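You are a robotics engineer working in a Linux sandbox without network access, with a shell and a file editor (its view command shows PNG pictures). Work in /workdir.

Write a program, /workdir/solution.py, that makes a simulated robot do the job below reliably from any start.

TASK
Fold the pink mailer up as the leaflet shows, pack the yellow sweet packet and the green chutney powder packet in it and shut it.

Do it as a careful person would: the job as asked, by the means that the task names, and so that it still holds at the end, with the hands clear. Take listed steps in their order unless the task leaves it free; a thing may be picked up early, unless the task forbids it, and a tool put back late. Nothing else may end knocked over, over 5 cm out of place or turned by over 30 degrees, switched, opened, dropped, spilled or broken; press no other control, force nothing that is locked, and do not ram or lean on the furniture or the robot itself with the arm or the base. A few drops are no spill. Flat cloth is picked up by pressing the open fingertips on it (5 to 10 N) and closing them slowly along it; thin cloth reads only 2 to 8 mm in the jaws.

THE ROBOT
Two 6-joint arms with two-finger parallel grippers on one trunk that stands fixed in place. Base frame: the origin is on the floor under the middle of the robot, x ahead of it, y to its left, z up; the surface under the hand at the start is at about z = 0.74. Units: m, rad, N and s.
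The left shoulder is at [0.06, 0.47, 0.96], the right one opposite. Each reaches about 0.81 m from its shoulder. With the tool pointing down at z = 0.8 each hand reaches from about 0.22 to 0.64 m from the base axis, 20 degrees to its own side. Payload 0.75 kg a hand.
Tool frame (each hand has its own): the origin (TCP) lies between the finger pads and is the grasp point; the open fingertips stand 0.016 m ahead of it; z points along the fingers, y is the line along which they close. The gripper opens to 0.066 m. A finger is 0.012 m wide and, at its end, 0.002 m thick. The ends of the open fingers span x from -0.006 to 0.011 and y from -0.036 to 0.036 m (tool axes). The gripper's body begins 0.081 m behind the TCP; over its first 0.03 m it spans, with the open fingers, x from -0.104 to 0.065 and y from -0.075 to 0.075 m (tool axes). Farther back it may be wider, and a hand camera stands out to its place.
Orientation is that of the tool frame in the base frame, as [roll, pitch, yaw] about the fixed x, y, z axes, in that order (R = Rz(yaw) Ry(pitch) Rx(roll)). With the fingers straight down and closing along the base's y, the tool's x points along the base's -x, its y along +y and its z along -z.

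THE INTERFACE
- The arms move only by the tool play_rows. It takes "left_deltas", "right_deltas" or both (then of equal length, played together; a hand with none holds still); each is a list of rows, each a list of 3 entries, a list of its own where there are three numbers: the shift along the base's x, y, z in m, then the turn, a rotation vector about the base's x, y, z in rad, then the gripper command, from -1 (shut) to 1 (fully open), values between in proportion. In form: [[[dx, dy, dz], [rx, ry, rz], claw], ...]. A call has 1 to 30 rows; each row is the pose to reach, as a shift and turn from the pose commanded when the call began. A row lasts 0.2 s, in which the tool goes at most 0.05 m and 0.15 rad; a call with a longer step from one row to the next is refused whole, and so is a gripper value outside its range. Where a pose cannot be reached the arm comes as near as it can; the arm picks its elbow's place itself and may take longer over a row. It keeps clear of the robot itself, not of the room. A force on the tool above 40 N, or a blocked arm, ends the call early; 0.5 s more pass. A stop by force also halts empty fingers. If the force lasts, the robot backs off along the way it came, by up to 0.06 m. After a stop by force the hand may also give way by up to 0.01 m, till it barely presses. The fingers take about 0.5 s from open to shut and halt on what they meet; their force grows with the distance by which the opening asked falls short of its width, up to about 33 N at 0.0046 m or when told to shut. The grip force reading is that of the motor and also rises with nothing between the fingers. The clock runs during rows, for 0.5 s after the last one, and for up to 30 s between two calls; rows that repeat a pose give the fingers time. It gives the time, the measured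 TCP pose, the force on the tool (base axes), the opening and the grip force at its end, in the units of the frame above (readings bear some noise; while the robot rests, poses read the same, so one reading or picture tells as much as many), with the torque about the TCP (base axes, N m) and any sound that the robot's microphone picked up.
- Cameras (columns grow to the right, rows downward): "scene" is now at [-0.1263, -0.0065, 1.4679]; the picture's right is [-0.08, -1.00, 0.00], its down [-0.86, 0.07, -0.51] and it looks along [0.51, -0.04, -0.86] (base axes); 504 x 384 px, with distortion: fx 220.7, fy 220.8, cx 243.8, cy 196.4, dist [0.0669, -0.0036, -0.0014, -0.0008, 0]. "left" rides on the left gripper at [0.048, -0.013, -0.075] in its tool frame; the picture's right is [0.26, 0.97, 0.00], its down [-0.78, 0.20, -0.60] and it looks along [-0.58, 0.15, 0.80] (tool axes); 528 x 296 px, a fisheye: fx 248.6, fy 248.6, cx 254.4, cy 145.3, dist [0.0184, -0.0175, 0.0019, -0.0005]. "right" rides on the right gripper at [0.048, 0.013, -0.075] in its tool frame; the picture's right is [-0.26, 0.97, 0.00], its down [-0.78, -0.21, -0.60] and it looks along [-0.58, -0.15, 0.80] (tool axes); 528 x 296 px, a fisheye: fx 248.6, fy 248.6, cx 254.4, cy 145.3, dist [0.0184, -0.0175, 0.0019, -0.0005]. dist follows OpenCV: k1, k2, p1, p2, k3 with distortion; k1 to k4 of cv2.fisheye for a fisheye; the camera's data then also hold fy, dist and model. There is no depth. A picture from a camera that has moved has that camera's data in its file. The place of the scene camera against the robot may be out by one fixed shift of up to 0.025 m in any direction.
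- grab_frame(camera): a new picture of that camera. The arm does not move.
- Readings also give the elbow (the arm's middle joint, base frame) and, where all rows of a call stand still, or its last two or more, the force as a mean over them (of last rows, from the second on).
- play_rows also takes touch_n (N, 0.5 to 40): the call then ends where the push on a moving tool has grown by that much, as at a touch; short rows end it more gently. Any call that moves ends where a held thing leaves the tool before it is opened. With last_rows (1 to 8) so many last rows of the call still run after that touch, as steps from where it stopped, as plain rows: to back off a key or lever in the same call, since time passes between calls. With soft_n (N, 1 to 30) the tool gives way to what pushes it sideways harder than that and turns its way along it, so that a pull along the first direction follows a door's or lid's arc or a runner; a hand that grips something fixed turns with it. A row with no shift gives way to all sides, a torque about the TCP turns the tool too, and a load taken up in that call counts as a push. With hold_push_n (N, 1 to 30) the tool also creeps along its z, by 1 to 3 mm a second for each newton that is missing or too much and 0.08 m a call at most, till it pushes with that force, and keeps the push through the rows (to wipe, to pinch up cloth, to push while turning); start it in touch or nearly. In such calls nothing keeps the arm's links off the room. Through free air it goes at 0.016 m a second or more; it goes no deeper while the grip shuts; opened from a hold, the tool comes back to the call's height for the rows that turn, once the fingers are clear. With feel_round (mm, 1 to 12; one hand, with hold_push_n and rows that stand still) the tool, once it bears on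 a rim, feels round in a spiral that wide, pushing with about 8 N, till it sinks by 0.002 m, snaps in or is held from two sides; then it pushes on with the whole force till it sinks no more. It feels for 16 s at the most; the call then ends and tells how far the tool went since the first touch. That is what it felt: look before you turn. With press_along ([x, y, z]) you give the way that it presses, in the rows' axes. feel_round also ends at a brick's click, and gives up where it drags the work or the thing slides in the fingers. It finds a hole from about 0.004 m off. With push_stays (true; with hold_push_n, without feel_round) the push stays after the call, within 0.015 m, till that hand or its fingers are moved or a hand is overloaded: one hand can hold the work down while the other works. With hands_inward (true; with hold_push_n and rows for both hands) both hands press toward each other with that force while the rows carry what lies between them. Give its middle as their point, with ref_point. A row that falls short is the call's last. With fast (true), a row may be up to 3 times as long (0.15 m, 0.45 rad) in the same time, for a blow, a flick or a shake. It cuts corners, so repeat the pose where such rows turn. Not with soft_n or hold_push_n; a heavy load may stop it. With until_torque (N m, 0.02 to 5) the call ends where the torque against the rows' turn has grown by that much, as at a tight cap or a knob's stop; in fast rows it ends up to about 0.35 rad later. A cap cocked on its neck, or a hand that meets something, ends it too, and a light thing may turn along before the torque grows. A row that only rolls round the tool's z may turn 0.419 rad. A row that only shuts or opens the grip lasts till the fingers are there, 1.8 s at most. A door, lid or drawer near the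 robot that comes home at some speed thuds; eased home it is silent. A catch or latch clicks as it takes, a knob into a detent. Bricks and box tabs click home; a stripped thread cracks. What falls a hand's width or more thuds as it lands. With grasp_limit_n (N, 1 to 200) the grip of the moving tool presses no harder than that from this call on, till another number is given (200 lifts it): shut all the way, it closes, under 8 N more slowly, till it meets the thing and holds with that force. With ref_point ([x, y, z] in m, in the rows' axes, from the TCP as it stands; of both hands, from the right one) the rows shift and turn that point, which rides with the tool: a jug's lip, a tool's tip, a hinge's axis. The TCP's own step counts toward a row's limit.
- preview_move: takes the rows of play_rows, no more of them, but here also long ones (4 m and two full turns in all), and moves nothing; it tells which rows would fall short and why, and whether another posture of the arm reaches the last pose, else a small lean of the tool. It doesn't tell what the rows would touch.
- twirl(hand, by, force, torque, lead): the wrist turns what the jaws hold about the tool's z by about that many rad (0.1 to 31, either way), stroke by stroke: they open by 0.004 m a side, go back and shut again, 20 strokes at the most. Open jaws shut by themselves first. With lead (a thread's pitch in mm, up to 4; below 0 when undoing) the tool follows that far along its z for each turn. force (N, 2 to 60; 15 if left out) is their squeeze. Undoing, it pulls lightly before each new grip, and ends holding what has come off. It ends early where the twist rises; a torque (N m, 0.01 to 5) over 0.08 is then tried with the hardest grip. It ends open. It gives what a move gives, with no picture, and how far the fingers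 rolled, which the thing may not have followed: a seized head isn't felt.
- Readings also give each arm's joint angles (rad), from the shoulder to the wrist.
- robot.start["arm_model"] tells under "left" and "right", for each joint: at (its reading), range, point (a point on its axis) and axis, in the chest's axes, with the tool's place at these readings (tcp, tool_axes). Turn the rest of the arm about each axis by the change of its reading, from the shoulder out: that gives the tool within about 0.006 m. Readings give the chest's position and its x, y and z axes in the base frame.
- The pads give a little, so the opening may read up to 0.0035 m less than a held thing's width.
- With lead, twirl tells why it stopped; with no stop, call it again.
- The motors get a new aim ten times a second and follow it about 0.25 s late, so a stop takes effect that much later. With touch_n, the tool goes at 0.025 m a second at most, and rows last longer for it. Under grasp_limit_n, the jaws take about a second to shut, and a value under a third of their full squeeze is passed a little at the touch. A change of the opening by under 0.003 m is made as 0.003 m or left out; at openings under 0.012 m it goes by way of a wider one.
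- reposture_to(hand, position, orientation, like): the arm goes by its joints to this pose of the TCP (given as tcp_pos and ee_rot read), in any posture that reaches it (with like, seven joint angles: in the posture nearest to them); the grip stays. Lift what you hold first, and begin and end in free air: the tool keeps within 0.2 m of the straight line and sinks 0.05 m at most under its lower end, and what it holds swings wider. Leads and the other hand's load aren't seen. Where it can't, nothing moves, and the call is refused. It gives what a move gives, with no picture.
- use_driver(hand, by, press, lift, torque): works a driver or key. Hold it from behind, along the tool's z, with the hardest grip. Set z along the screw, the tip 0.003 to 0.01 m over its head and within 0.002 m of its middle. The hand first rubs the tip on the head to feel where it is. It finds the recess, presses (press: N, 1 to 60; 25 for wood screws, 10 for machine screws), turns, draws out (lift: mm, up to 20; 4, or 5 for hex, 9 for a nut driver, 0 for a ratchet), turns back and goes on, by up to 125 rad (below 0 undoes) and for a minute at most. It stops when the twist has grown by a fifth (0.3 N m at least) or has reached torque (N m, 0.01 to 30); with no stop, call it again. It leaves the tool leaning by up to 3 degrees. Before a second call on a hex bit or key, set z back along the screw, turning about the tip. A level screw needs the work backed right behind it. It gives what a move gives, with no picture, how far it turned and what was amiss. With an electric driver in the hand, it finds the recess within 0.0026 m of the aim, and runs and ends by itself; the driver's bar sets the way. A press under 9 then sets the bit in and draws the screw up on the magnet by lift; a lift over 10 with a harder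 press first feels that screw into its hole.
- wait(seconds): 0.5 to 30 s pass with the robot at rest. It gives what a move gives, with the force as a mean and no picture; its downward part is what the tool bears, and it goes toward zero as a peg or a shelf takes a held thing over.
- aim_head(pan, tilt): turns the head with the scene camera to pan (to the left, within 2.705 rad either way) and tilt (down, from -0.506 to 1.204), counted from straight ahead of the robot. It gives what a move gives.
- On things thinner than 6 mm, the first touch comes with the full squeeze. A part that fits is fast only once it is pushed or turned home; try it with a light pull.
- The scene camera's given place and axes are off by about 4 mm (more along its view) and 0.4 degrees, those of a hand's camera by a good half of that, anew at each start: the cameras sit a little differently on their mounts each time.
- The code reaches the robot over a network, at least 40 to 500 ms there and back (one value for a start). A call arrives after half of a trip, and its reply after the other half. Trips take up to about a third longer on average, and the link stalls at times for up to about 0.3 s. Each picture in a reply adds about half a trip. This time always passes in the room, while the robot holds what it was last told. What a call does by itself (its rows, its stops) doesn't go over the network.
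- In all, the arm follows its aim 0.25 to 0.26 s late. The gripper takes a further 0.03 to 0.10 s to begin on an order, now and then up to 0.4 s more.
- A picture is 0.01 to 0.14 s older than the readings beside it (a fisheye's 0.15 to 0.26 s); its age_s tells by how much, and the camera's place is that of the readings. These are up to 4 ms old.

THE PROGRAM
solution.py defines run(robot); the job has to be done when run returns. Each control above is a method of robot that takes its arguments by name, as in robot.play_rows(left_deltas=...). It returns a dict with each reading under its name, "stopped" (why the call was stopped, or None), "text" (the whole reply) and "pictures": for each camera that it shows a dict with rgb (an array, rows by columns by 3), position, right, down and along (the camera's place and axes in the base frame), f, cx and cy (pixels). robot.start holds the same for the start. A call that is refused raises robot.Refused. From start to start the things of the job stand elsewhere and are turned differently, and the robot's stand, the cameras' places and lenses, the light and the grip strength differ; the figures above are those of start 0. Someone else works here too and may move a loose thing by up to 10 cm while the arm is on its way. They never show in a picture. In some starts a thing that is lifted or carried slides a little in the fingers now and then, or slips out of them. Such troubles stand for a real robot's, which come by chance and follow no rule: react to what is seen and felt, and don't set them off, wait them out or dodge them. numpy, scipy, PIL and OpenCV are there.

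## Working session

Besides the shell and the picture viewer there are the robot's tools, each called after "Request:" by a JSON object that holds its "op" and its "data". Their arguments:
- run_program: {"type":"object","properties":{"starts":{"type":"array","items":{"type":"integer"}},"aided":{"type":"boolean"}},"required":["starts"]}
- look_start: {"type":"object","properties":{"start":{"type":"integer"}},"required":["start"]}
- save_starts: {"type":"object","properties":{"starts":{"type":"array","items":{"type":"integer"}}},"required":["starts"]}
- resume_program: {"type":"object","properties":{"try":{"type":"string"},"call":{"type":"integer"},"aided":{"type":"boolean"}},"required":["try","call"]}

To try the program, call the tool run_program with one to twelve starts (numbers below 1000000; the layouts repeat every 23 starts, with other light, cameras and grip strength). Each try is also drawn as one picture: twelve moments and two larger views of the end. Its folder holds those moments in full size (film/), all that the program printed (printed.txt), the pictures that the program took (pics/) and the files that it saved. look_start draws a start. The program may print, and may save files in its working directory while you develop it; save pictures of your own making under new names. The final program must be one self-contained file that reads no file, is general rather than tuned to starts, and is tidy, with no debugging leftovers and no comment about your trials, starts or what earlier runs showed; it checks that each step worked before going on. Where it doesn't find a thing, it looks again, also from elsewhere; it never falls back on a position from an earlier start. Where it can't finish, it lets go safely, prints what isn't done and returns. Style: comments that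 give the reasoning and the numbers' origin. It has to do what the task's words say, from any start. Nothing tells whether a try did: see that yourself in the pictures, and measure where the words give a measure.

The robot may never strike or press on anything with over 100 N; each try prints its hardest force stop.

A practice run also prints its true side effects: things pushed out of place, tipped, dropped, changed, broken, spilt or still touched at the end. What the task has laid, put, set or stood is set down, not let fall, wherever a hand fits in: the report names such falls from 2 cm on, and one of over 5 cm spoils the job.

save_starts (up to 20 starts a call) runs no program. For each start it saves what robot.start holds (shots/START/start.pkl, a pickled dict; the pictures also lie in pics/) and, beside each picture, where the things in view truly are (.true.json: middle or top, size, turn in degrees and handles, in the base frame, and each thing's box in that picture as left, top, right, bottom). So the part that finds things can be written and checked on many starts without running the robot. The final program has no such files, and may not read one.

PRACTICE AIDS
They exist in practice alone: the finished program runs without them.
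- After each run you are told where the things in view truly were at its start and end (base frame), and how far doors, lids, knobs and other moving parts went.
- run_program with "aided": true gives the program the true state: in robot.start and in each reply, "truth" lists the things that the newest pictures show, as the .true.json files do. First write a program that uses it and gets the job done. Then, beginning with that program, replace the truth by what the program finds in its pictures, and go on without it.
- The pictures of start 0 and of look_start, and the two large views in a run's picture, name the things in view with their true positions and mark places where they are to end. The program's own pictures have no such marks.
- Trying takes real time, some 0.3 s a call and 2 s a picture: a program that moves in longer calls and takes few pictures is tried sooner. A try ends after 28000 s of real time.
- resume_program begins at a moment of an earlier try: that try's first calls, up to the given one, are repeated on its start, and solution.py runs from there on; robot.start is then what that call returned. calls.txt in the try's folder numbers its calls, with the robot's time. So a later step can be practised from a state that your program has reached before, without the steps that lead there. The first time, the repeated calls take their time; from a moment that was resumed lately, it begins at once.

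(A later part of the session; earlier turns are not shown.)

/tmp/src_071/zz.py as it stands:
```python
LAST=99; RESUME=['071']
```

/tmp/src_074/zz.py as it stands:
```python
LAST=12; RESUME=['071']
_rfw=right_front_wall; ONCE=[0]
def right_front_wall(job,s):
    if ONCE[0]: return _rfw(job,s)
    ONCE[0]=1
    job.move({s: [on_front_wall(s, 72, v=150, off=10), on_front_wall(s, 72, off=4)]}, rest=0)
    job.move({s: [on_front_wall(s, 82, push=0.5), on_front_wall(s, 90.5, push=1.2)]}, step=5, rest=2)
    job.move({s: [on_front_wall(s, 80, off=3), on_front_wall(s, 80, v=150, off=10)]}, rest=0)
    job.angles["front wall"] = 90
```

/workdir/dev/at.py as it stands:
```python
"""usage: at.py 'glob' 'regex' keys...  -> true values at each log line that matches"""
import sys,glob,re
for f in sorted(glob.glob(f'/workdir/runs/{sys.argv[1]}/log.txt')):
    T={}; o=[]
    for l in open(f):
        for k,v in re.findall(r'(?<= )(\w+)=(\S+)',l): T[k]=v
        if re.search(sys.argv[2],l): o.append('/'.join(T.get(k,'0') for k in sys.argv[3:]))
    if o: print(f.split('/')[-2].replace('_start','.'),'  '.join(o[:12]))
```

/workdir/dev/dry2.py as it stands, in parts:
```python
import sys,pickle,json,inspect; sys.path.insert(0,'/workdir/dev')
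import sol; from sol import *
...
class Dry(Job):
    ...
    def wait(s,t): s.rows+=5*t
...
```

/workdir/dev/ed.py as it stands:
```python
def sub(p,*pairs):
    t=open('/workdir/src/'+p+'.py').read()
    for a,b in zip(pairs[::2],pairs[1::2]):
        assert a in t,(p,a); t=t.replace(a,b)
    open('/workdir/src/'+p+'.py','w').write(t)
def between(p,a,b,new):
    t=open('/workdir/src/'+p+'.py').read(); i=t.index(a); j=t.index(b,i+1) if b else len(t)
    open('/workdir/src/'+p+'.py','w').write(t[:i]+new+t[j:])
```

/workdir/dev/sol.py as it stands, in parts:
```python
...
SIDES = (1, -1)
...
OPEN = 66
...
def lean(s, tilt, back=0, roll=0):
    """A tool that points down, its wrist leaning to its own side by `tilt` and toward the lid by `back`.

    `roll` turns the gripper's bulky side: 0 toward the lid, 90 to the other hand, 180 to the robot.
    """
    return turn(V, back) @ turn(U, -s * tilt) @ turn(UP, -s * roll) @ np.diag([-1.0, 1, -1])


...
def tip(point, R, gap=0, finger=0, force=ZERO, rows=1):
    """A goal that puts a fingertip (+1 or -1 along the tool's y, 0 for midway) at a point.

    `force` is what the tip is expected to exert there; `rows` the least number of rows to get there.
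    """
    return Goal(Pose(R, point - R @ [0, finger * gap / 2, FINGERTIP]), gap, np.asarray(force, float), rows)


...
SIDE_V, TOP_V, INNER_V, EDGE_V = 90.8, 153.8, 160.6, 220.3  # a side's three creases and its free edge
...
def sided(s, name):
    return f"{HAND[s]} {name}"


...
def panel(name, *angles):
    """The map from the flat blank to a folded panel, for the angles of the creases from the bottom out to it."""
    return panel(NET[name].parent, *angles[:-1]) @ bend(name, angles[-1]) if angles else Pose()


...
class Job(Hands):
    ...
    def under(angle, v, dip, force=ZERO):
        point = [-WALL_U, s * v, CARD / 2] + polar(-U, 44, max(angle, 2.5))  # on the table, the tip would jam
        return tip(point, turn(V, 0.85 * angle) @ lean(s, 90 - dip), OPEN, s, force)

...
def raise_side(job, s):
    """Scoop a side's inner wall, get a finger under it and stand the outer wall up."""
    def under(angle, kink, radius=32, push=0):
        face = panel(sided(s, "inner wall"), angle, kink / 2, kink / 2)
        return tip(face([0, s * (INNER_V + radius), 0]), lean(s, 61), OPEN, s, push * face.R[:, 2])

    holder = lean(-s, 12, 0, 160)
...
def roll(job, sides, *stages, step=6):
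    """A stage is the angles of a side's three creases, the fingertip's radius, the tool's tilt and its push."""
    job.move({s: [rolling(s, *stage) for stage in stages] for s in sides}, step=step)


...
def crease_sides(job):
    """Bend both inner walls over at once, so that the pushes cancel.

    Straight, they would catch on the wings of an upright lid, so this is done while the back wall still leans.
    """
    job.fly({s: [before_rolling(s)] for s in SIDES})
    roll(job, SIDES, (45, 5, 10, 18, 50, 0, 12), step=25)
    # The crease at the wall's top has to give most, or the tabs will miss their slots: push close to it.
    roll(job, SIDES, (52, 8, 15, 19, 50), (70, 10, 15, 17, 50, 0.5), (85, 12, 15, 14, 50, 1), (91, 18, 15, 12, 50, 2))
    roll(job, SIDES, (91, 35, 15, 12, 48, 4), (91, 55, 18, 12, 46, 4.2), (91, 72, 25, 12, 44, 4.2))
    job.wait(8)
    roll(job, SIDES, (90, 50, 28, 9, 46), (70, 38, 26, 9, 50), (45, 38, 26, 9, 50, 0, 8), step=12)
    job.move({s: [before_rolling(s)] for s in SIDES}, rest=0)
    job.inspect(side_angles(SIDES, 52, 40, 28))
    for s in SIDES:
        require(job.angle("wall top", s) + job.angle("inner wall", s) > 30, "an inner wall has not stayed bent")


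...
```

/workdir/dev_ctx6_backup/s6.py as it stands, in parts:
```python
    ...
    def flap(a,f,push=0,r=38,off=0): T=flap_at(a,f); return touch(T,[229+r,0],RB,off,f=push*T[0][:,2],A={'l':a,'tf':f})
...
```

Request:
{"op": "resume_program", "data": {"try": "074_start72", "call": 279, "aided": true}}

```text
start 72: the program ran to its end; ended at 820 s after 94 calls; force stops 1, the hardest at 40 N; side effects: none; picture: runs/076_start72/film.png
truly, at the start (base frame, m): pink mailer middle [0.334, -0.015, 0.741], turned -90.0 degrees; yellow sweet packet middle [0.421, 0.313, 0.751], turned 158.0 degrees; pink mailer inside top [0.338, -0.015, 0.743], turned -90.0 degrees; green chutney powder packet middle [0.551, -0.204, 0.749], turned -39.0 degrees; pink mailer right wall top middle [0.334, -0.172, 0.741], turned to 0.0 degrees (shut 90.0, open 0.0); pink mailer right inner wall middle [0.334, -0.206, 0.741], turned to 0.0 degrees (shut 90.0, open 0.0); pink mailer right outer wall middle [0.334, -0.137, 0.741], turned to -0.0 degrees (shut 90.0, open 0.0); pink mailer right back ear middle [0.421, -0.127, 0.741], turned to 0.0 degrees (shut 90.0, open 0.0); pink mailer right front ear middle [0.248, -0.127, 0.741], turned to -0.0 degrees (shut 90.0, open 0.0); pink mailer right lid wing middle [0.509, -0.118, 0.741], turned to 0.0 degrees (shut 90.0, open 0.0); pink mailer back wall middle [0.423, -0.015, 0.741], turned to -0.0 degrees (shut 90.0, open 0.0); pink mailer left wall top middle [0.334, 0.143, 0.741], turned to 0.0 degrees (shut 90.0, open 0.0); pink mailer left inner wall middle [0.334, 0.177, 0.741], turned to 0.0 degrees (shut 90.0, open 0.0); pink mailer left outer wall middle [0.334, 0.108, 0.741], turned to -0.0 degrees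 (shut 90.0, open 0.0); pink mailer front wall middle [0.247, -0.015, 0.741], turned to 0.0 degrees (shut 90.0, open 0.0); pink mailer lid middle [0.509, -0.015, 0.741], turned to -0.0 degrees (shut 90.0, open 0.0)
truly, at the end (base frame, m): pink mailer middle [0.397, -0.017, 0.741], turned -92.0 degrees; yellow sweet packet middle [0.587, 0.32, 0.751], turned 180.0 degrees; pink mailer inside top [0.401, -0.017, 0.743], turned -92.0 degrees; green chutney powder packet middle [0.588, -0.267, 0.749], turned 0.0 degrees; pink mailer right lid wing middle [0.447, -0.122, 0.86], turned to 0.1 degrees (shut 90.0, open 0.0); pink mailer right wall top middle [0.394, -0.105, 0.805], turned to 84.4 degrees (shut 90.0, open 0.0); pink mailer left wall top middle [0.402, 0.103, 0.801], turned to 8.0 degrees (shut 90.0, open 0.0); pink mailer left lid wing middle [0.452, 0.083, 0.86], turned to 8.4 degrees (shut 90.0, open 0.0); pink mailer right outer wall middle [0.393, -0.108, 0.773], turned to 89.6 degrees (shut 90.0, open 0.0); pink mailer right inner wall middle [0.394, -0.101, 0.774], turned to 94.9 degrees (shut 90.0, open 0.0); pink mailer left inner wall middle [0.401, 0.073, 0.809], turned to 100.7 degrees (shut 90.0, open 0.0); pink mailer right back ear middle [0.424, -0.106, 0.771], turned to 89.5 degrees (shut 90.0, open 0.0); pink mailer left outer wall middle [0.402, 0.088, 0.77], turned to 63.2 degrees (shut 90.0, open 0.0); pink mailer left front ear middle [0.37, 0.071, 0.772], turned to 91.0 degrees (shut 90.0, open 0.0); pink mailer left back ear middle [0.432, 0.068, 0.771], turned to 91.9 degrees (shut 90.0, open 0.0); pink mailer tuck flap middle [0.45, -0.02, 0.942], turned to 0.0 degrees (shut 90.0, open 0.0)
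truly, parts that move: pink mailer right wall top turns from 90 (shut) to 0 (open) degrees: 0 at the start, 0 to 99.6 on the way, 84.4 at the end; pink mailer right inner wall turns from 90 (shut) to 0 (open) degrees: 0 at the start, 0 to 105.3 on the way, 94.9 at the end; pink mailer right outer wall turns from 90 (shut) to 0 (open) degrees: -0 at the start, -0.1 to 90.5 on the way, 89.6 at the end; pink mailer right back ear turns from 90 (shut) to 0 (open) degrees: 0 at the start, -52.7 to 153 on the way, 89.5 at the end; pink mailer right front ear turns from 90 (shut) to 0 (open) degrees: -0 at the start, -60.1 to 155 on the way, 89.5 at the end; pink mailer right lid wing turns from 90 (shut) to 0 (open) degrees: 0 at the start, 0 to 0.1 on the way, 0.1 at the end; pink mailer back wall turns from 90 (shut) to 0 (open) degrees: -0 at the start, -0 to 154.4 on the way, 91 at the end; pink mailer left wall top turns from 90 (shut) to 0 (open) degrees: 0 at the start, -16 to 60.5 on the way, 8 at the end
Trying to roll the sides in: the tabs have missed their slots.
Trying to roll the sides in: stopped in row 17 (left hand): the force on the tool passed its limit at 40 N (the readings are from after the stop); the commanded pose is now the measured one.
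FAILED 12 roll the sides in gave up
```

```bash
cd /workdir && cut -c1-210 runs/076_start72/log.txt | grep -v "settle\|right_back\|hold:" | head -52; python3 dev/at.py '07[15]_start*' '== 11' low lwt liw row rwt riw;  python3 dev/at.py '066_start*' '== 11' low lwt liw row rwt riw
```

```text
  >> taken
282 relax:5 L(-14,217,151) e(0,0,0) F1 g66 R(-5,-212,151) e(0,0,0) F1 g66 rwt=10 riw=7 row=50 rbe=91 rfe=93 bw=75 lwt=1 liw=42 low=35 fw=89 lfe=91 lbe=92 lw=8 M=(390,3,3) Y=(593,319,180,11,0) G=(593,-268,0,9,0)
283 inspect:3 L(-12,215,149) e(-2,0,-1) F4 g66 R(-8,-216,150) e(2,-1,0) F4 g66 
287 LOOK (391.6,3.4,2.7) err(1.2,0.0,-0.1) bw75 l-0 f1 lw8 rw1 lbe101/92 rbe97/91 fw90 rfe98/93 lfe96/91 row51 rwt9 riw6 low35 lwt16/1 liw26/42 mis 47/21458 20/17858 38/4404 0.3s 
== 11 crease the sides @287 t=610
288 crease_sides:5 L(1,240,106) e(1,0,1) F1 g48 R(-1,-241,104) e(-1,0,-1) F1 g48 
289 crease_sides:6 L(0,177,42) e(0,1,1) F3 g48 R(1,-175,41) e(1,1,-1) F3 g48 
290 crease_sides:8 L(-3,93,65) e(-3,-4,2) F4 g48 R(-1,-95,64) e(-1,2,1) F7 g48 rwt=18 riw=12 row=90 lwt=9 liw=68 low=79 M=(390,6,4)
291 crease_sides:9 L(-1,88,46) e(-1,-1,-3) F6 g48 R(0,-85,51) e(0,3,2) F9 g48 rwt=70 riw=18 row=89 rbe=98 lwt=11 liw=102 low=84 lbe=94 M=(390,8,4)
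292 wait 8 rbe=99 liw=103 lbe=92
293 crease_sides:11 L(2,157,48) e(2,0,2) F1 g48 R(3,-157,47) e(3,0,1) F2 g48 rwt=40 riw=7 row=51 rbe=91 lwt=2 liw=64 low=42 M=(391,7,3)
294 crease_sides:12 L(1,240,104) e(1,0,-1) F3 g48 R(3,-242,105) e(3,-1,1) F3 g48 liw=60
295 inspect:3 L(-10,216,150) e(0,1,0) F2 g65 R(-9,-215,151) e(1,0,1) F1 g64 
299 LOOK (391.8,8.2,3.5) err(0.4,0.8,0.1) bw76 l-0 f1 lw8 rw1 lbe102/92 rbe93 fw90 rfe98/93 lfe96/91 row51 rwt30/40 riw17/7 low40 lwt30/2 liw31/60 mis 37/20562 6/18031 46/4004 0.3s 
== 12 roll the sides in @299 t=640
303 LOOK (392.3,8.9,3.3) err(0.9,0.5,-0.1) bw76 l2 f-0 lw10 rw-1 lbe100/92 rbe93 fw90 rfe98/93 lfe96/91 row49 rwt33/40 riw20/7 low39/42 lwt29/1 liw31/60 mis 33/2862 0.2s 
311 inspect:3 L(-11,214,150) e(-1,-1,-0) F2 g66 R(-11,-215,150) e(-1,0,0) F3 g66 
315 LOOK (392.2,9.0,3.4) err(0.8,0.6,0.0) bw89 l-0 f1 lw9 rw-0 lbe105/92 rbe98/91 fw89 rfe98/93 lfe96/91 row52 rwt37 riw9 low39/42 lwt29/1 liw33/60 mis 153/17854 10/17340 242/3633 1.3s 
316 roll_down:2 L(0,240,105) e(0,-1,0) F2 g49 R(-1,-240,104) e(-1,1,-0) F2 g48 
317 roll_down:5 L(-1,162,35) e(-1,-1,-2) F3 g49 R(-1,-160,37) e(-1,2,-0) F3 g48 
318 roll_down:6 L(1,93,51) e(1,-1,-1) F7 g50 R(2,-98,50) e(2,-4,-2) F8 g48 rwt=77 riw=9 row=90 lwt=9 liw=98 low=90 M=(393,6,4)
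319 roll_down:7 L(5,84,51) e(5,1,4) F10 g27 R(6,-85,50) e(6,-3,3) F9 g27 rwt=99 riw=17 lwt=10 liw=116 low=83 lbe=90
320 wait 4 rwt=100 rfe=92 liw=117 lfe=90
321 roll_down:11 L(3,76,19) e(3,-1,4) F5 g32 R(3,-80,16) e(3,-3,1) F3 g32 rwt=99 riw=60 rbe=90 rfe=90 lwt=16 liw=139 low=90 M=(392,8,4)
322 wait 6 lwt=21 liw=136
323 roll_down:14 L(5,87,14) e(1,-1,0) F2 g8 R(7,-85,18) e(3,2,4) F7 g9 rwt=75 riw=105 lwt=57 liw=122 M=(396,10,4)
324 latch:4 L(5,87,14) e(1,-1,0) F2 g9 lwt=59 liw=120
325 latch:5 L(7,87,6) e(3,-1,0) F12 g10 lwt=60 liw=119 M=(396,9,4)
326 latch:6 L(7,86,10) e(3,-2,3) F3 g18 rwt=77 riw=103 lwt=53 liw=121 M=(396,10,4) tilt=1
327 latch:9 L(6,87,16) e(2,0,2) F4 g18 rwt=79 riw=101 lwt=52 liw=123 tilt=3
328 latch:4 L(6,87,16) e(2,0,2) F3 g11 rwt=80 lwt=58 liw=121 M=(396,11,4)
329 latch:5 L(5,88,6) e(1,1,0) F20 g9 rwt=78 riw=102 lwt=60 liw=119 M=(395,11,4)
330 latch:6 L(6,88,8) e(2,0,1) F1 g18 rwt=79 riw=101 lwt=54 liw=121 M=(396,11,4) tilt=1
  >> heard: click, click
331 latch:9 L(7,86,15) e(3,-1,1) F5 g18 rwt=81 riw=100 lwt=52 tilt=2
332 latch:4 L(6,88,15) e(2,0,1) F3 g11 lwt=57 M=(395,12,4)
333 latch:5 L(6,88,6) e(2,1,0) F16 g9 bw=89 lwt=60 liw=119 M=(395,11,4)
334 latch:6 L(6,87,8) e(2,0,1) F2 g18 riw=99 lwt=53 liw=121
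335 latch:4 R(6,-84,17) e(2,3,3) F4 g9 tilt=1
336 latch:5 R(6,-85,7) e(2,3,1) F13 g9 
337 latch:6 R(6,-85,9) e(2,2,2) F4 g18 lwt=49 liw=122 M=(396,14,4)
338 latch:9 R(4,-87,13) e(0,1,-1) F5 g18 riw=98 liw=124 M=(395,12,3)
339 latch:4 R(3,-87,14) e(-1,1,0) F4 g9 rwt=82 lwt=52 liw=123 M=(395,8,3)
340 latch:5 R(4,-87,7) e(0,0,1) F17 g9 lwt=53
341 latch:6 R(5,-87,7) e(1,0,0) F2 g18 lwt=50 liw=122 M=(395,12,3)
342 latch:9 R(5,-87,13) e(1,1,-1) F4 g18 
343 latch:4 R(5,-86,15) e(1,1,1) F4 g10 lwt=51 liw=123 M=(395,9,3) tilt=2
344 latch:5 R(4,-87,7) e(0,0,1) F17 g9 lwt=52 M=(395,8,3)
345 latch:6 R(4,-87,7) e(0,0,-0) F3 g18 lwt=50 liw=122 M=(395,12,3)
346 latch:9 R(5,-86,15) e(1,1,1) F5 g18 riw=97 tilt=1
347 roll_down:19 L(-6,94,59) e(-1,-1,-0) F4 g52 R(-2,-95,60) e(3,0,1) F4 g52 lwt=34 liw=81 low=56 lfe=89 lbe=89 M=(380,2,-0)
348 roll_down:21 L(2,243,106) e(2,2,1) F3 g49 R(2,-239,105) e(2,1,-0) F2 g49 low=52
071.44 50/8/9/50/11/7
071.45 48/1/26/50/7/10
071.46 48/1/27/50/11/3
071.48 48/1/28/50/6/12
071.51 47/1/27/50/11/5
071.52 48/3/27/50/7/10
071.53 47/1/28/50/9/1
071.55 47/3/27/50/6/11
071.56 48/2/26/50/6/12
071.62 47/1/29/50/10/4
075.67 50/1/25/50/4/22
075.72 49/1/28/47/1/28
066.47 47/1/28/50/3/14
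066.49 47/1/29/50/12/5
066.50 48/2/26/50/7/9
066.52 49/2/25/50/8/10
066.54 48/2/26/50/10/3
066.58 44/1/30/50/10/2
066.59 50/7/11/50/6/12
066.61 48/3/26/50/9/5
066.63 48/2/25/50/8/10
066.64 50/9/6/50/9/7
```

```bash
cd /workdir && for f in 071_start62 075_start72 066_start58; do sed -n '/== 9/,/== 11/p' runs/$f/log.txt | grep -E "scoop|raise_side:1[2-8]|wait 10" | sed -E 's/ [LR]\(-?[0-9],-?2[0-9],[0-9]\) e\([^)]*\) F[0-9]+ g0//' | cut -c1-120; echo; done
```

```text
273 scoop:8 R(-2,-192,23) e(-2,1,0) F1 g66 
274 scoop:10 R(-2,-193,9) e(-2,0,4) F14 g66 
275 scoop:16 R(-1,-193,8) e(-1,0,2) F9 g54 
276 scoop:19 R(-5,-156,60) e(-5,6,-0) F4 g54 row=22 rwt=17 riw=14
277 scoop:22 R(0,-172,59) e(0,0,-0) F3 g54 row=19 rwt=11 riw=9
278 raise_side:12 R(1,-208,33) e(1,-2,-1) F3 g64 row=6 rwt=5 riw=3
279 raise_side:14 R(1,-177,35) e(1,0,-0) F4 g64 
280 raise_side:15 R(0,-52,125) e(0,-1,-2) F6 g64 row=90 rwt=22 riw=14 rbe=92
281 wait 10 
282 raise_side:18 R(1,-192,138) e(1,0,0) F4 g64 rwt=10 riw=4 rbe=89
293 scoop:8 L(0,193,22) e(0,0,-1) F2 g66 
294 scoop:10 L(0,193,9) e(0,0,4) F14 g66 
295 scoop:16 L(0,195,7) e(0,1,2) F9 g54 M=(390,-1,1)
296 scoop:19 L(0,156,66) e(0,-6,6) F6 g53 lwt=10 liw=60
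297 scoop:22 L(2,170,60) e(2,-2,1) F5 g53 lwt=0 liw=28
298 raise_side:12 L(0,210,33) e(0,4,-1) F3 g65 
299 raise_side:14 L(-1,176,33) e(-1,0,-2) F3 g65 
300 raise_side:15 L(-1,51,127) e(-1,-1,-0) F5 g64 lwt=8 liw=47 low=85
301 wait 10 liw=46
302 raise_side:18 L(4,191,136) e(4,-1,-2) F3 g65 lwt=1 liw=29

243 scoop:8 R(-1,-196,24) e(-1,-2,1) F1 g66 
244 scoop:10 R(-2,-196,9) e(-2,-3,4) F21 g66 
245 scoop:16 R(1,-198,7) e(1,-1,2) F5 g47 rwt=0
246 scoop:19 R(-1,-160,65) e(-1,5,6) F6 g47 rwt=9 riw=59
247 scoop:22 R(1,-174,61) e(1,2,2) F3 g47 rwt=0 riw=27
248 raise_side:13 R(1,-208,34) e(1,-2,-0) F3 g66 
249 raise_side:14 R(1,-177,33) e(1,-1,-2) F2 g66 
250 raise_side:15 R(-2,-51,128) e(-2,1,0) F3 g66 rwt=8 riw=46 row=85
251 wait 10 
252 raise_side:18 R(1,-193,136) e(1,-1,-2) F4 g66 rwt=1 riw=28
263 scoop:8 L(0,197,21) e(0,3,-2) F1 g66 
264 scoop:10 L(-2,196,9) e(-2,2,4) F21 g66 
265 scoop:16 L(0,198,8) e(0,2,2) F5 g48 
266 scoop:19 L(-1,161,65) e(-1,-4,6) F5 g47 lwt=9 liw=58
267 scoop:22 L(0,174,59) e(0,-1,0) F4 g47 lwt=0 liw=27
268 raise_side:13 L(0,208,33) e(0,2,-1) F3 g64 
269 raise_side:14 L(-1,176,33) e(-1,0,-2) F3 g64 
270 raise_side:15 L(-1,50,127) e(-1,-1,0) F4 g64 lwt=7 liw=42 low=87
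271 wait 10 
272 raise_side:18 L(-1,192,137) e(-1,0,-1) F4 g64 lwt=1 liw=28

272 scoop:8 R(2,-195,22) e(2,-2,-0) F2 g66 
273 scoop:10 R(-1,-197,8) e(-1,-3,3) F16 g66 
274 scoop:16 R(1,-198,6) e(1,-1,2) F12 g46 
275 scoop:19 R(-5,-159,58) e(-5,7,-1) F3 g45 row=25 rwt=14 riw=12
276 scoop:22 R(2,-176,57) e(2,0,-1) F4 g45 row=22 rwt=9 riw=7
277 raise_side:12 R(1,-208,32) e(1,-2,-2) F3 g66 row=8 rwt=2 riw=2
278 raise_side:14 R(-1,-176,34) e(-1,0,-1) F3 g66 
279 raise_side:15 R(0,-53,124) e(0,-2,-3) F6 g66 row=90 rwt=22 rbe=92 riw=13
280 wait 10 rwt=23
281 raise_side:18 R(2,-192,136) e(2,0,-2) F4 g66 row=51 rwt=10 rbe=87 riw=2
292 scoop:8 L(0,193,21) e(0,0,-1) F2 g66 M=(392,0,2)
293 scoop:10 L(-1,194,10) e(-1,0,4) F19 g66 
294 scoop:16 L(0,195,9) e(0,1,2) F5 g52 
295 scoop:19 L(0,157,67) e(0,-6,7) F10 g52 lwt=7 liw=61
296 scoop:22 L(0,173,59) e(0,0,0) F4 g52 lwt=0 liw=29
297 raise_side:12 L(1,207,33) e(1,1,-1) F2 g66 
298 raise_side:14 L(0,176,34) e(0,0,-1) F3 g66 
299 raise_side:15 L(-1,50,128) e(-1,-1,1) F4 g66 lwt=10 liw=54 low=80
300 wait 10 
301 raise_side:18 L(0,191,137) e(0,-1,-1) F3 g66 lwt=1 liw=30
```

```bash
cd /workdir && cat > /tmp/e.py <<'EOF'
import sys; sys.path.insert(0,'/workdir/dev')
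from ed import *
sub('i_body','''    def under(angle, kink, radius=32, push=0):
        face = panel(sided(s, "inner wall"), angle, kink / 2, kink / 2)
        return tip(face([0, s * (INNER_V + radius), 0]), lean(s, 61), OPEN, s, push * face.R[:, 2])
''','''    def under(angle, kink, push=0):
        """The fingertip strokes outward as it lifts, or its friction would buckle the flap."""
        face = panel(sided(s, "inner wall"), angle, kink / 2, kink / 2)
        return tip(face([0, s * (INNER_V + 31 + angle / 12), 0]), lean(s, 61), OPEN, s, push * face.R[:, 2])
''')
between('i_body','''    roll(job, SIDES, (45, 5, 10, 18, 50, 0, 12), step=25)''','''    job.wait(8)
    roll(job, SIDES, (90, 50''','''    roll(job, SIDES, (45, 5, 10, 8, 52, 0, 12), step=25)
    # The crease at the wall's top has to give most, or the tabs will miss their slots:
    # push close to it, and stroke away from it so that friction helps.
    roll(job, SIDES, (52, 8, 15, 7, 52), (70, 10, 15, 7, 50, 0.5), (85, 12, 15, 7, 50, 1.5), (91, 18, 15, 8, 50, 3.5))
    roll(job, SIDES, (91, 35, 15, 10, 48, 4.8), (91, 55, 18, 12, 46, 4.5), (91, 72, 25, 13, 44, 4.2))
''')
EOF
python3 /tmp/e.py; ./mk2 z_dev zz; python3 dev/dry2.py "[(390,0,0)]" 9 12 | cut -c1-200
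```

```text
(no output)
```

Request:
{"op": "resume_program", "data": {"try": "074_start72", "call": 279, "aided": true}}

```text
start 72: the program ran to its end; ended at 818 s after 94 calls; force stops 1, the hardest at 40 N; side effects: none; picture: runs/077_start72/film.png
truly, at the start (base frame, m): pink mailer middle [0.334, -0.015, 0.741], turned -90.0 degrees; yellow sweet packet middle [0.421, 0.313, 0.751], turned 158.0 degrees; pink mailer inside top [0.338, -0.015, 0.743], turned -90.0 degrees; green chutney powder packet middle [0.551, -0.204, 0.749], turned -39.0 degrees; pink mailer right wall top middle [0.334, -0.172, 0.741], turned to 0.0 degrees (shut 90.0, open 0.0); pink mailer right inner wall middle [0.334, -0.206, 0.741], turned to 0.0 degrees (shut 90.0, open 0.0); pink mailer right outer wall middle [0.334, -0.137, 0.741], turned to -0.0 degrees (shut 90.0, open 0.0); pink mailer right back ear middle [0.421, -0.127, 0.741], turned to 0.0 degrees (shut 90.0, open 0.0); pink mailer right front ear middle [0.248, -0.127, 0.741], turned to -0.0 degrees (shut 90.0, open 0.0); pink mailer right lid wing middle [0.509, -0.118, 0.741], turned to 0.0 degrees (shut 90.0, open 0.0); pink mailer back wall middle [0.423, -0.015, 0.741], turned to -0.0 degrees (shut 90.0, open 0.0); pink mailer left wall top middle [0.334, 0.143, 0.741], turned to 0.0 degrees (shut 90.0, open 0.0); pink mailer left inner wall middle [0.334, 0.177, 0.741], turned to 0.0 degrees (shut 90.0, open 0.0); pink mailer left outer wall middle [0.334, 0.108, 0.741], turned to -0.0 degrees (shut 90.0, open 0.0); pink mailer front wall middle [0.247, -0.015, 0.741], turned to 0.0 degrees (shut 90.0, open 0.0); pink mailer lid middle [0.509, -0.015, 0.741], turned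 to -0.0 degrees (shut 90.0, open 0.0)
truly, at the end (base frame, m): pink mailer middle [0.412, -0.027, 0.741], turned -91.0 degrees; yellow sweet packet middle [0.587, 0.32, 0.751], turned 180.0 degrees; pink mailer inside top [0.416, -0.027, 0.743], turned -91.0 degrees; green chutney powder packet middle [0.588, -0.267, 0.749], turned 0.0 degrees; pink mailer right lid wing middle [0.469, -0.131, 0.86], turned to 0.1 degrees (shut 90.0, open 0.0); pink mailer right wall top middle [0.41, -0.114, 0.805], turned to 85.2 degrees (shut 90.0, open 0.0); pink mailer left wall top middle [0.415, 0.103, 0.795], turned to 34.1 degrees (shut 90.0, open 0.0); pink mailer right outer wall middle [0.409, -0.118, 0.773], turned to 89.6 degrees (shut 90.0, open 0.0); pink mailer right inner wall middle [0.41, -0.11, 0.774], turned to 94.2 degrees (shut 90.0, open 0.0); pink mailer left inner wall middle [0.414, 0.073, 0.805], turned to 80.8 degrees (shut 90.0, open 0.0); pink mailer left lid wing middle [0.471, 0.074, 0.86], turned to 8.7 degrees (shut 90.0, open 0.0); pink mailer left outer wall middle [0.415, 0.084, 0.766], turned to 52.0 degrees (shut 90.0, open 0.0); pink mailer left front ear middle [0.382, 0.061, 0.772], turned to 91.0 degrees (shut 90.0, open 0.0); pink mailer tuck flap middle [0.474, -0.028, 0.942], turned to 0.0 degrees (shut 90.0, open 0.0); pink mailer lid middle [0.472, -0.028, 0.859], turned to -0.2 degrees (shut 90.0, open 0.0); pink mailer left back ear middle [0.446, 0.059, 0.772], turned to 92.0 degrees (shut 90.0, open 0.0)
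truly, parts that move: pink mailer right wall top turns from 90 (shut) to 0 (open) degrees: 0 at the start, 0 to 99.7 on the way, 85.2 at the end; pink mailer right inner wall turns from 90 (shut) to 0 (open) degrees: 0 at the start, 0 to 104.9 on the way, 94.2 at the end; pink mailer right outer wall turns from 90 (shut) to 0 (open) degrees: -0 at the start, -0 to 90.7 on the way, 89.6 at the end; pink mailer right back ear turns from 90 (shut) to 0 (open) degrees: 0 at the start, 0 to 101.1 on the way, 89.5 at the end; pink mailer right front ear turns from 90 (shut) to 0 (open) degrees: -0 at the start, -0 to 100.7 on the way, 89.5 at the end; pink mailer right lid wing turns from 90 (shut) to 0 (open) degrees: 0 at the start, 0 to 0.1 on the way, 0.1 at the end; pink mailer back wall turns from 90 (shut) to 0 (open) degrees: -0 at the start, -0 to 88.7 on the way, 88.5 at the end; pink mailer left wall top turns from 90 (shut) to 0 (open) degrees: 0 at the start, 0 to 60.6 on the way, 34.1 at the end
Trying to roll the sides in: the tabs have missed their slots.
Trying to roll the sides in: stopped in row 23 (left hand): the force on the tool passed its limit at 40 N (the readings are from after the stop); the commanded pose is now the measured one.
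FAILED 12 roll the sides in gave up
```

```bash
cd /workdir && cut -c1-210 runs/077_start72/log.txt | grep -v "settle\|right_back\|hold:\|LOOK\|inspect" | head -36
```

```text
  >> taken
282 relax:5 L(-14,217,151) e(0,0,0) F1 g66 R(-5,-212,151) e(0,0,0) F1 g66 rwt=10 riw=7 row=50 rbe=91 rfe=93 bw=75 lwt=1 liw=42 low=35 fw=89 lfe=91 lbe=92 lw=8 M=(390,3,3) Y=(593,319,180,11,0) G=(593,-268,0,9,0)
== 11 crease the sides @287 t=610
288 crease_sides:5 L(1,241,105) e(1,0,0) F2 g48 R(0,-241,104) e(0,0,-0) F2 g48 
289 crease_sides:6 L(0,171,33) e(0,1,1) F4 g48 R(1,-169,30) e(1,1,-2) F3 g48 
290 crease_sides:9 L(-4,95,60) e(-4,-4,-0) F6 g48 R(-5,-98,58) e(-5,2,-2) F7 g47 rwt=17 riw=9 row=90 lwt=8 liw=58 low=90 M=(388,7,3)
291 crease_sides:10 L(-1,88,45) e(-1,1,-4) F5 g48 R(0,-87,53) e(0,1,4) F12 g48 rwt=63 riw=12 row=91 rbe=99 rfe=101 lwt=12 liw=99 M=(391,13,4)
292 wait 8 rwt=69 row=90 rbe=101 rfe=96 lwt=11 liw=100
293 crease_sides:12 L(2,157,48) e(2,-1,2) F3 g48 R(4,-158,46) e(4,0,1) F1 g48 rwt=38 riw=7 row=51 rbe=91 rfe=93 lwt=4 liw=79 low=39 M=(392,12,4)
294 crease_sides:13 L(0,241,105) e(0,0,0) F2 g48 R(2,-242,105) e(2,-1,-0) F3 g48 lwt=1 liw=58 low=40 M=(392,11,4)
== 12 roll the sides in @299 t=640
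316 roll_down:2 L(0,240,105) e(0,-1,-0) F2 g49 R(-1,-240,103) e(-1,1,-2) F2 g48 
317 roll_down:5 L(-1,161,35) e(-1,-2,-2) F4 g49 R(-1,-160,37) e(-1,2,-0) F3 g48 
318 roll_down:6 L(1,93,51) e(1,-1,-1) F7 g50 R(1,-96,50) e(1,-3,-2) F9 g48 rwt=78 riw=9 row=90 lwt=11 liw=96 low=90 M=(393,11,4)
319 roll_down:7 L(5,84,51) e(5,1,4) F10 g27 R(6,-84,50) e(6,-2,2) F9 g27 rwt=100 riw=17 rfe=92 lwt=10 liw=116 low=83 lfe=90 lbe=90
320 wait 4 rbe=90 rfe=91 liw=117
321 roll_down:11 L(3,76,18) e(3,-1,3) F4 g32 R(3,-80,17) e(3,-3,2) F3 g32 rwt=99 riw=60 rfe=90 lwt=17 liw=138 low=90 M=(393,12,4)
322 wait 6 lwt=21 liw=136
323 roll_down:14 L(5,86,14) e(1,-1,0) F3 g8 R(7,-86,18) e(3,2,4) F6 g9 rwt=75 riw=105 lwt=57 liw=122 M=(396,13,5)
324 latch:4 L(5,86,14) e(1,-1,0) F2 g9 rwt=76 lwt=59 liw=120
325 latch:5 L(6,87,6) e(2,-1,0) F13 g10 lwt=60 liw=119
326 latch:6 L(6,86,10) e(2,-1,3) F3 g18 rwt=78 riw=102 lwt=53 liw=121 M=(397,14,4) tilt=1
327 latch:9 L(6,87,15) e(2,0,1) F5 g18 rwt=80 riw=101 liw=122 tilt=3
328 latch:4 L(6,87,16) e(2,0,2) F4 g11 lwt=57 liw=121 M=(397,15,4)
329 latch:5 L(4,88,6) e(0,0,0) F19 g9 rwt=78 riw=102 lwt=60 liw=119 M=(395,15,5)
330 latch:6 L(5,87,7) e(1,0,0) F1 g18 rwt=79 riw=101 lwt=54 liw=121 M=(396,14,5)
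  >> heard: click, click
331 latch:9 L(5,87,14) e(1,0,-0) F3 g18 rwt=81 riw=100 lwt=52 liw=122 M=(396,15,4) tilt=2
332 latch:4 L(5,88,14) e(1,0,0) F2 g11 lwt=57 liw=121
333 latch:5 L(6,88,7) e(2,0,1) F17 g9 lwt=61 liw=119 M=(396,14,4)
334 latch:6 L(6,86,8) e(2,-1,1) F1 g18 riw=99 lwt=54 liw=120 tilt=1
335 latch:4 R(7,-85,17) e(3,3,3) F6 g9 lwt=52
336 latch:5 R(6,-85,6) e(2,2,0) F13 g10 liw=121
337 latch:6 R(7,-87,9) e(3,1,2) F4 g18 riw=98 bw=89 lwt=49 liw=122 M=(397,16,4)
338 latch:9 R(6,-88,14) e(2,0,0) F4 g18 liw=123 M=(396,14,4)
339 latch:4 R(5,-87,15) e(1,1,1) F4 g9 rwt=82 lwt=50 liw=124 M=(396,12,3)
```

```bash
cd /workdir && ls src && wc -l src/*.py && cat src/k_run.py && cat src/zz.py && cat mk2
```

```text
a_geo.py
b_arm.py
c_net.py
d_see.py
e_eyes.py
f_job.py
g_setup.py
h_packets.py
i_body.py
j_lid.py
k_run.py
z_dev.py
zz.py
  115 src/a_geo.py
  283 src/b_arm.py
   71 src/c_net.py
  220 src/d_see.py
   79 src/e_eyes.py
  203 src/f_job.py
  127 src/g_setup.py
  217 src/h_packets.py
  368 src/i_body.py
  109 src/j_lid.py
   61 src/k_run.py
  137 src/z_dev.py
    1 src/zz.py
 1991 total
# ------------------------------------------------------------------------------------ the job

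TRIES = 5
STEPS = (
    ("find the things", survey),
    ("make room", clear_way),
    ("square the blank up", square_up),
    ("lift the lid", lift_lid, 1),
    ("move the blank into reach", move_up),
    ("fold the front wall", fold_front_wall, -1),
    ("fold the back wall", fold_back_wall, 1),
    ("fold the left ears", fold_ears, 1),
    ("fold the right ears", fold_ears, -1),
    ("raise the right side", raise_side, -1),
    ("raise the left side", raise_side, 1),
    ("crease the sides", crease_sides),
    ("roll the sides in", roll_sides),
    ("pack the left packet", pack, 1),
    ("pack the right packet", pack, -1),
    ("bend the flap", bend_flap),
    ("shut the lid", shut_lid),
)


def get_clear(job):
    """Let go of everything gently and take the hands out of the way."""
    job.relax()
    if job.place is not None:
        job.set_place(job.place)
        for s, arm in job.arms.items():
            if arm.gap < 1 and arm.width > 30 and s in job.packets:
                put_down(job, s)
        job.withdraw()


def attempt(job, name, step, arguments):
    """Do a step; after a setback, get clear, look at everything anew and try again. Tells whether it is done."""
    for tries in range(TRIES + 1):
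        try:
            if tries:
                get_clear(job)
            if tries == TRIES:
                break
            if tries and step is not survey:
                job.find_again()
            if step is not survey and not job.boxed:
                clear_way(job)
            step(job, *arguments)
            return True
        except (Setback, job.robot.Refused) as trouble:
            print(f"Trying to {name}: {trouble}.")
    return False


def run(robot):
    job = Job(robot)
    for k, (name, step, *arguments) in enumerate(STEPS):
        if not attempt(job, name, step, arguments):
            print("Not done: " + ", ".join(left[0] for left in STEPS[k:]) + ".")
            return
    print("The mailer is folded, packed and shut.")
LAST=12; GRAFT=('075_start72',11,279); TRIES=2
#!/bin/bash
cd /workdir; f=""; for a in "$@"; do f="$f src/$a.py"; done; cat src/[a-m]_*.py $f > solution.py; python3 -m py_compile solution.py
cat src/[a-m]_*.py > dev/sol.py
```

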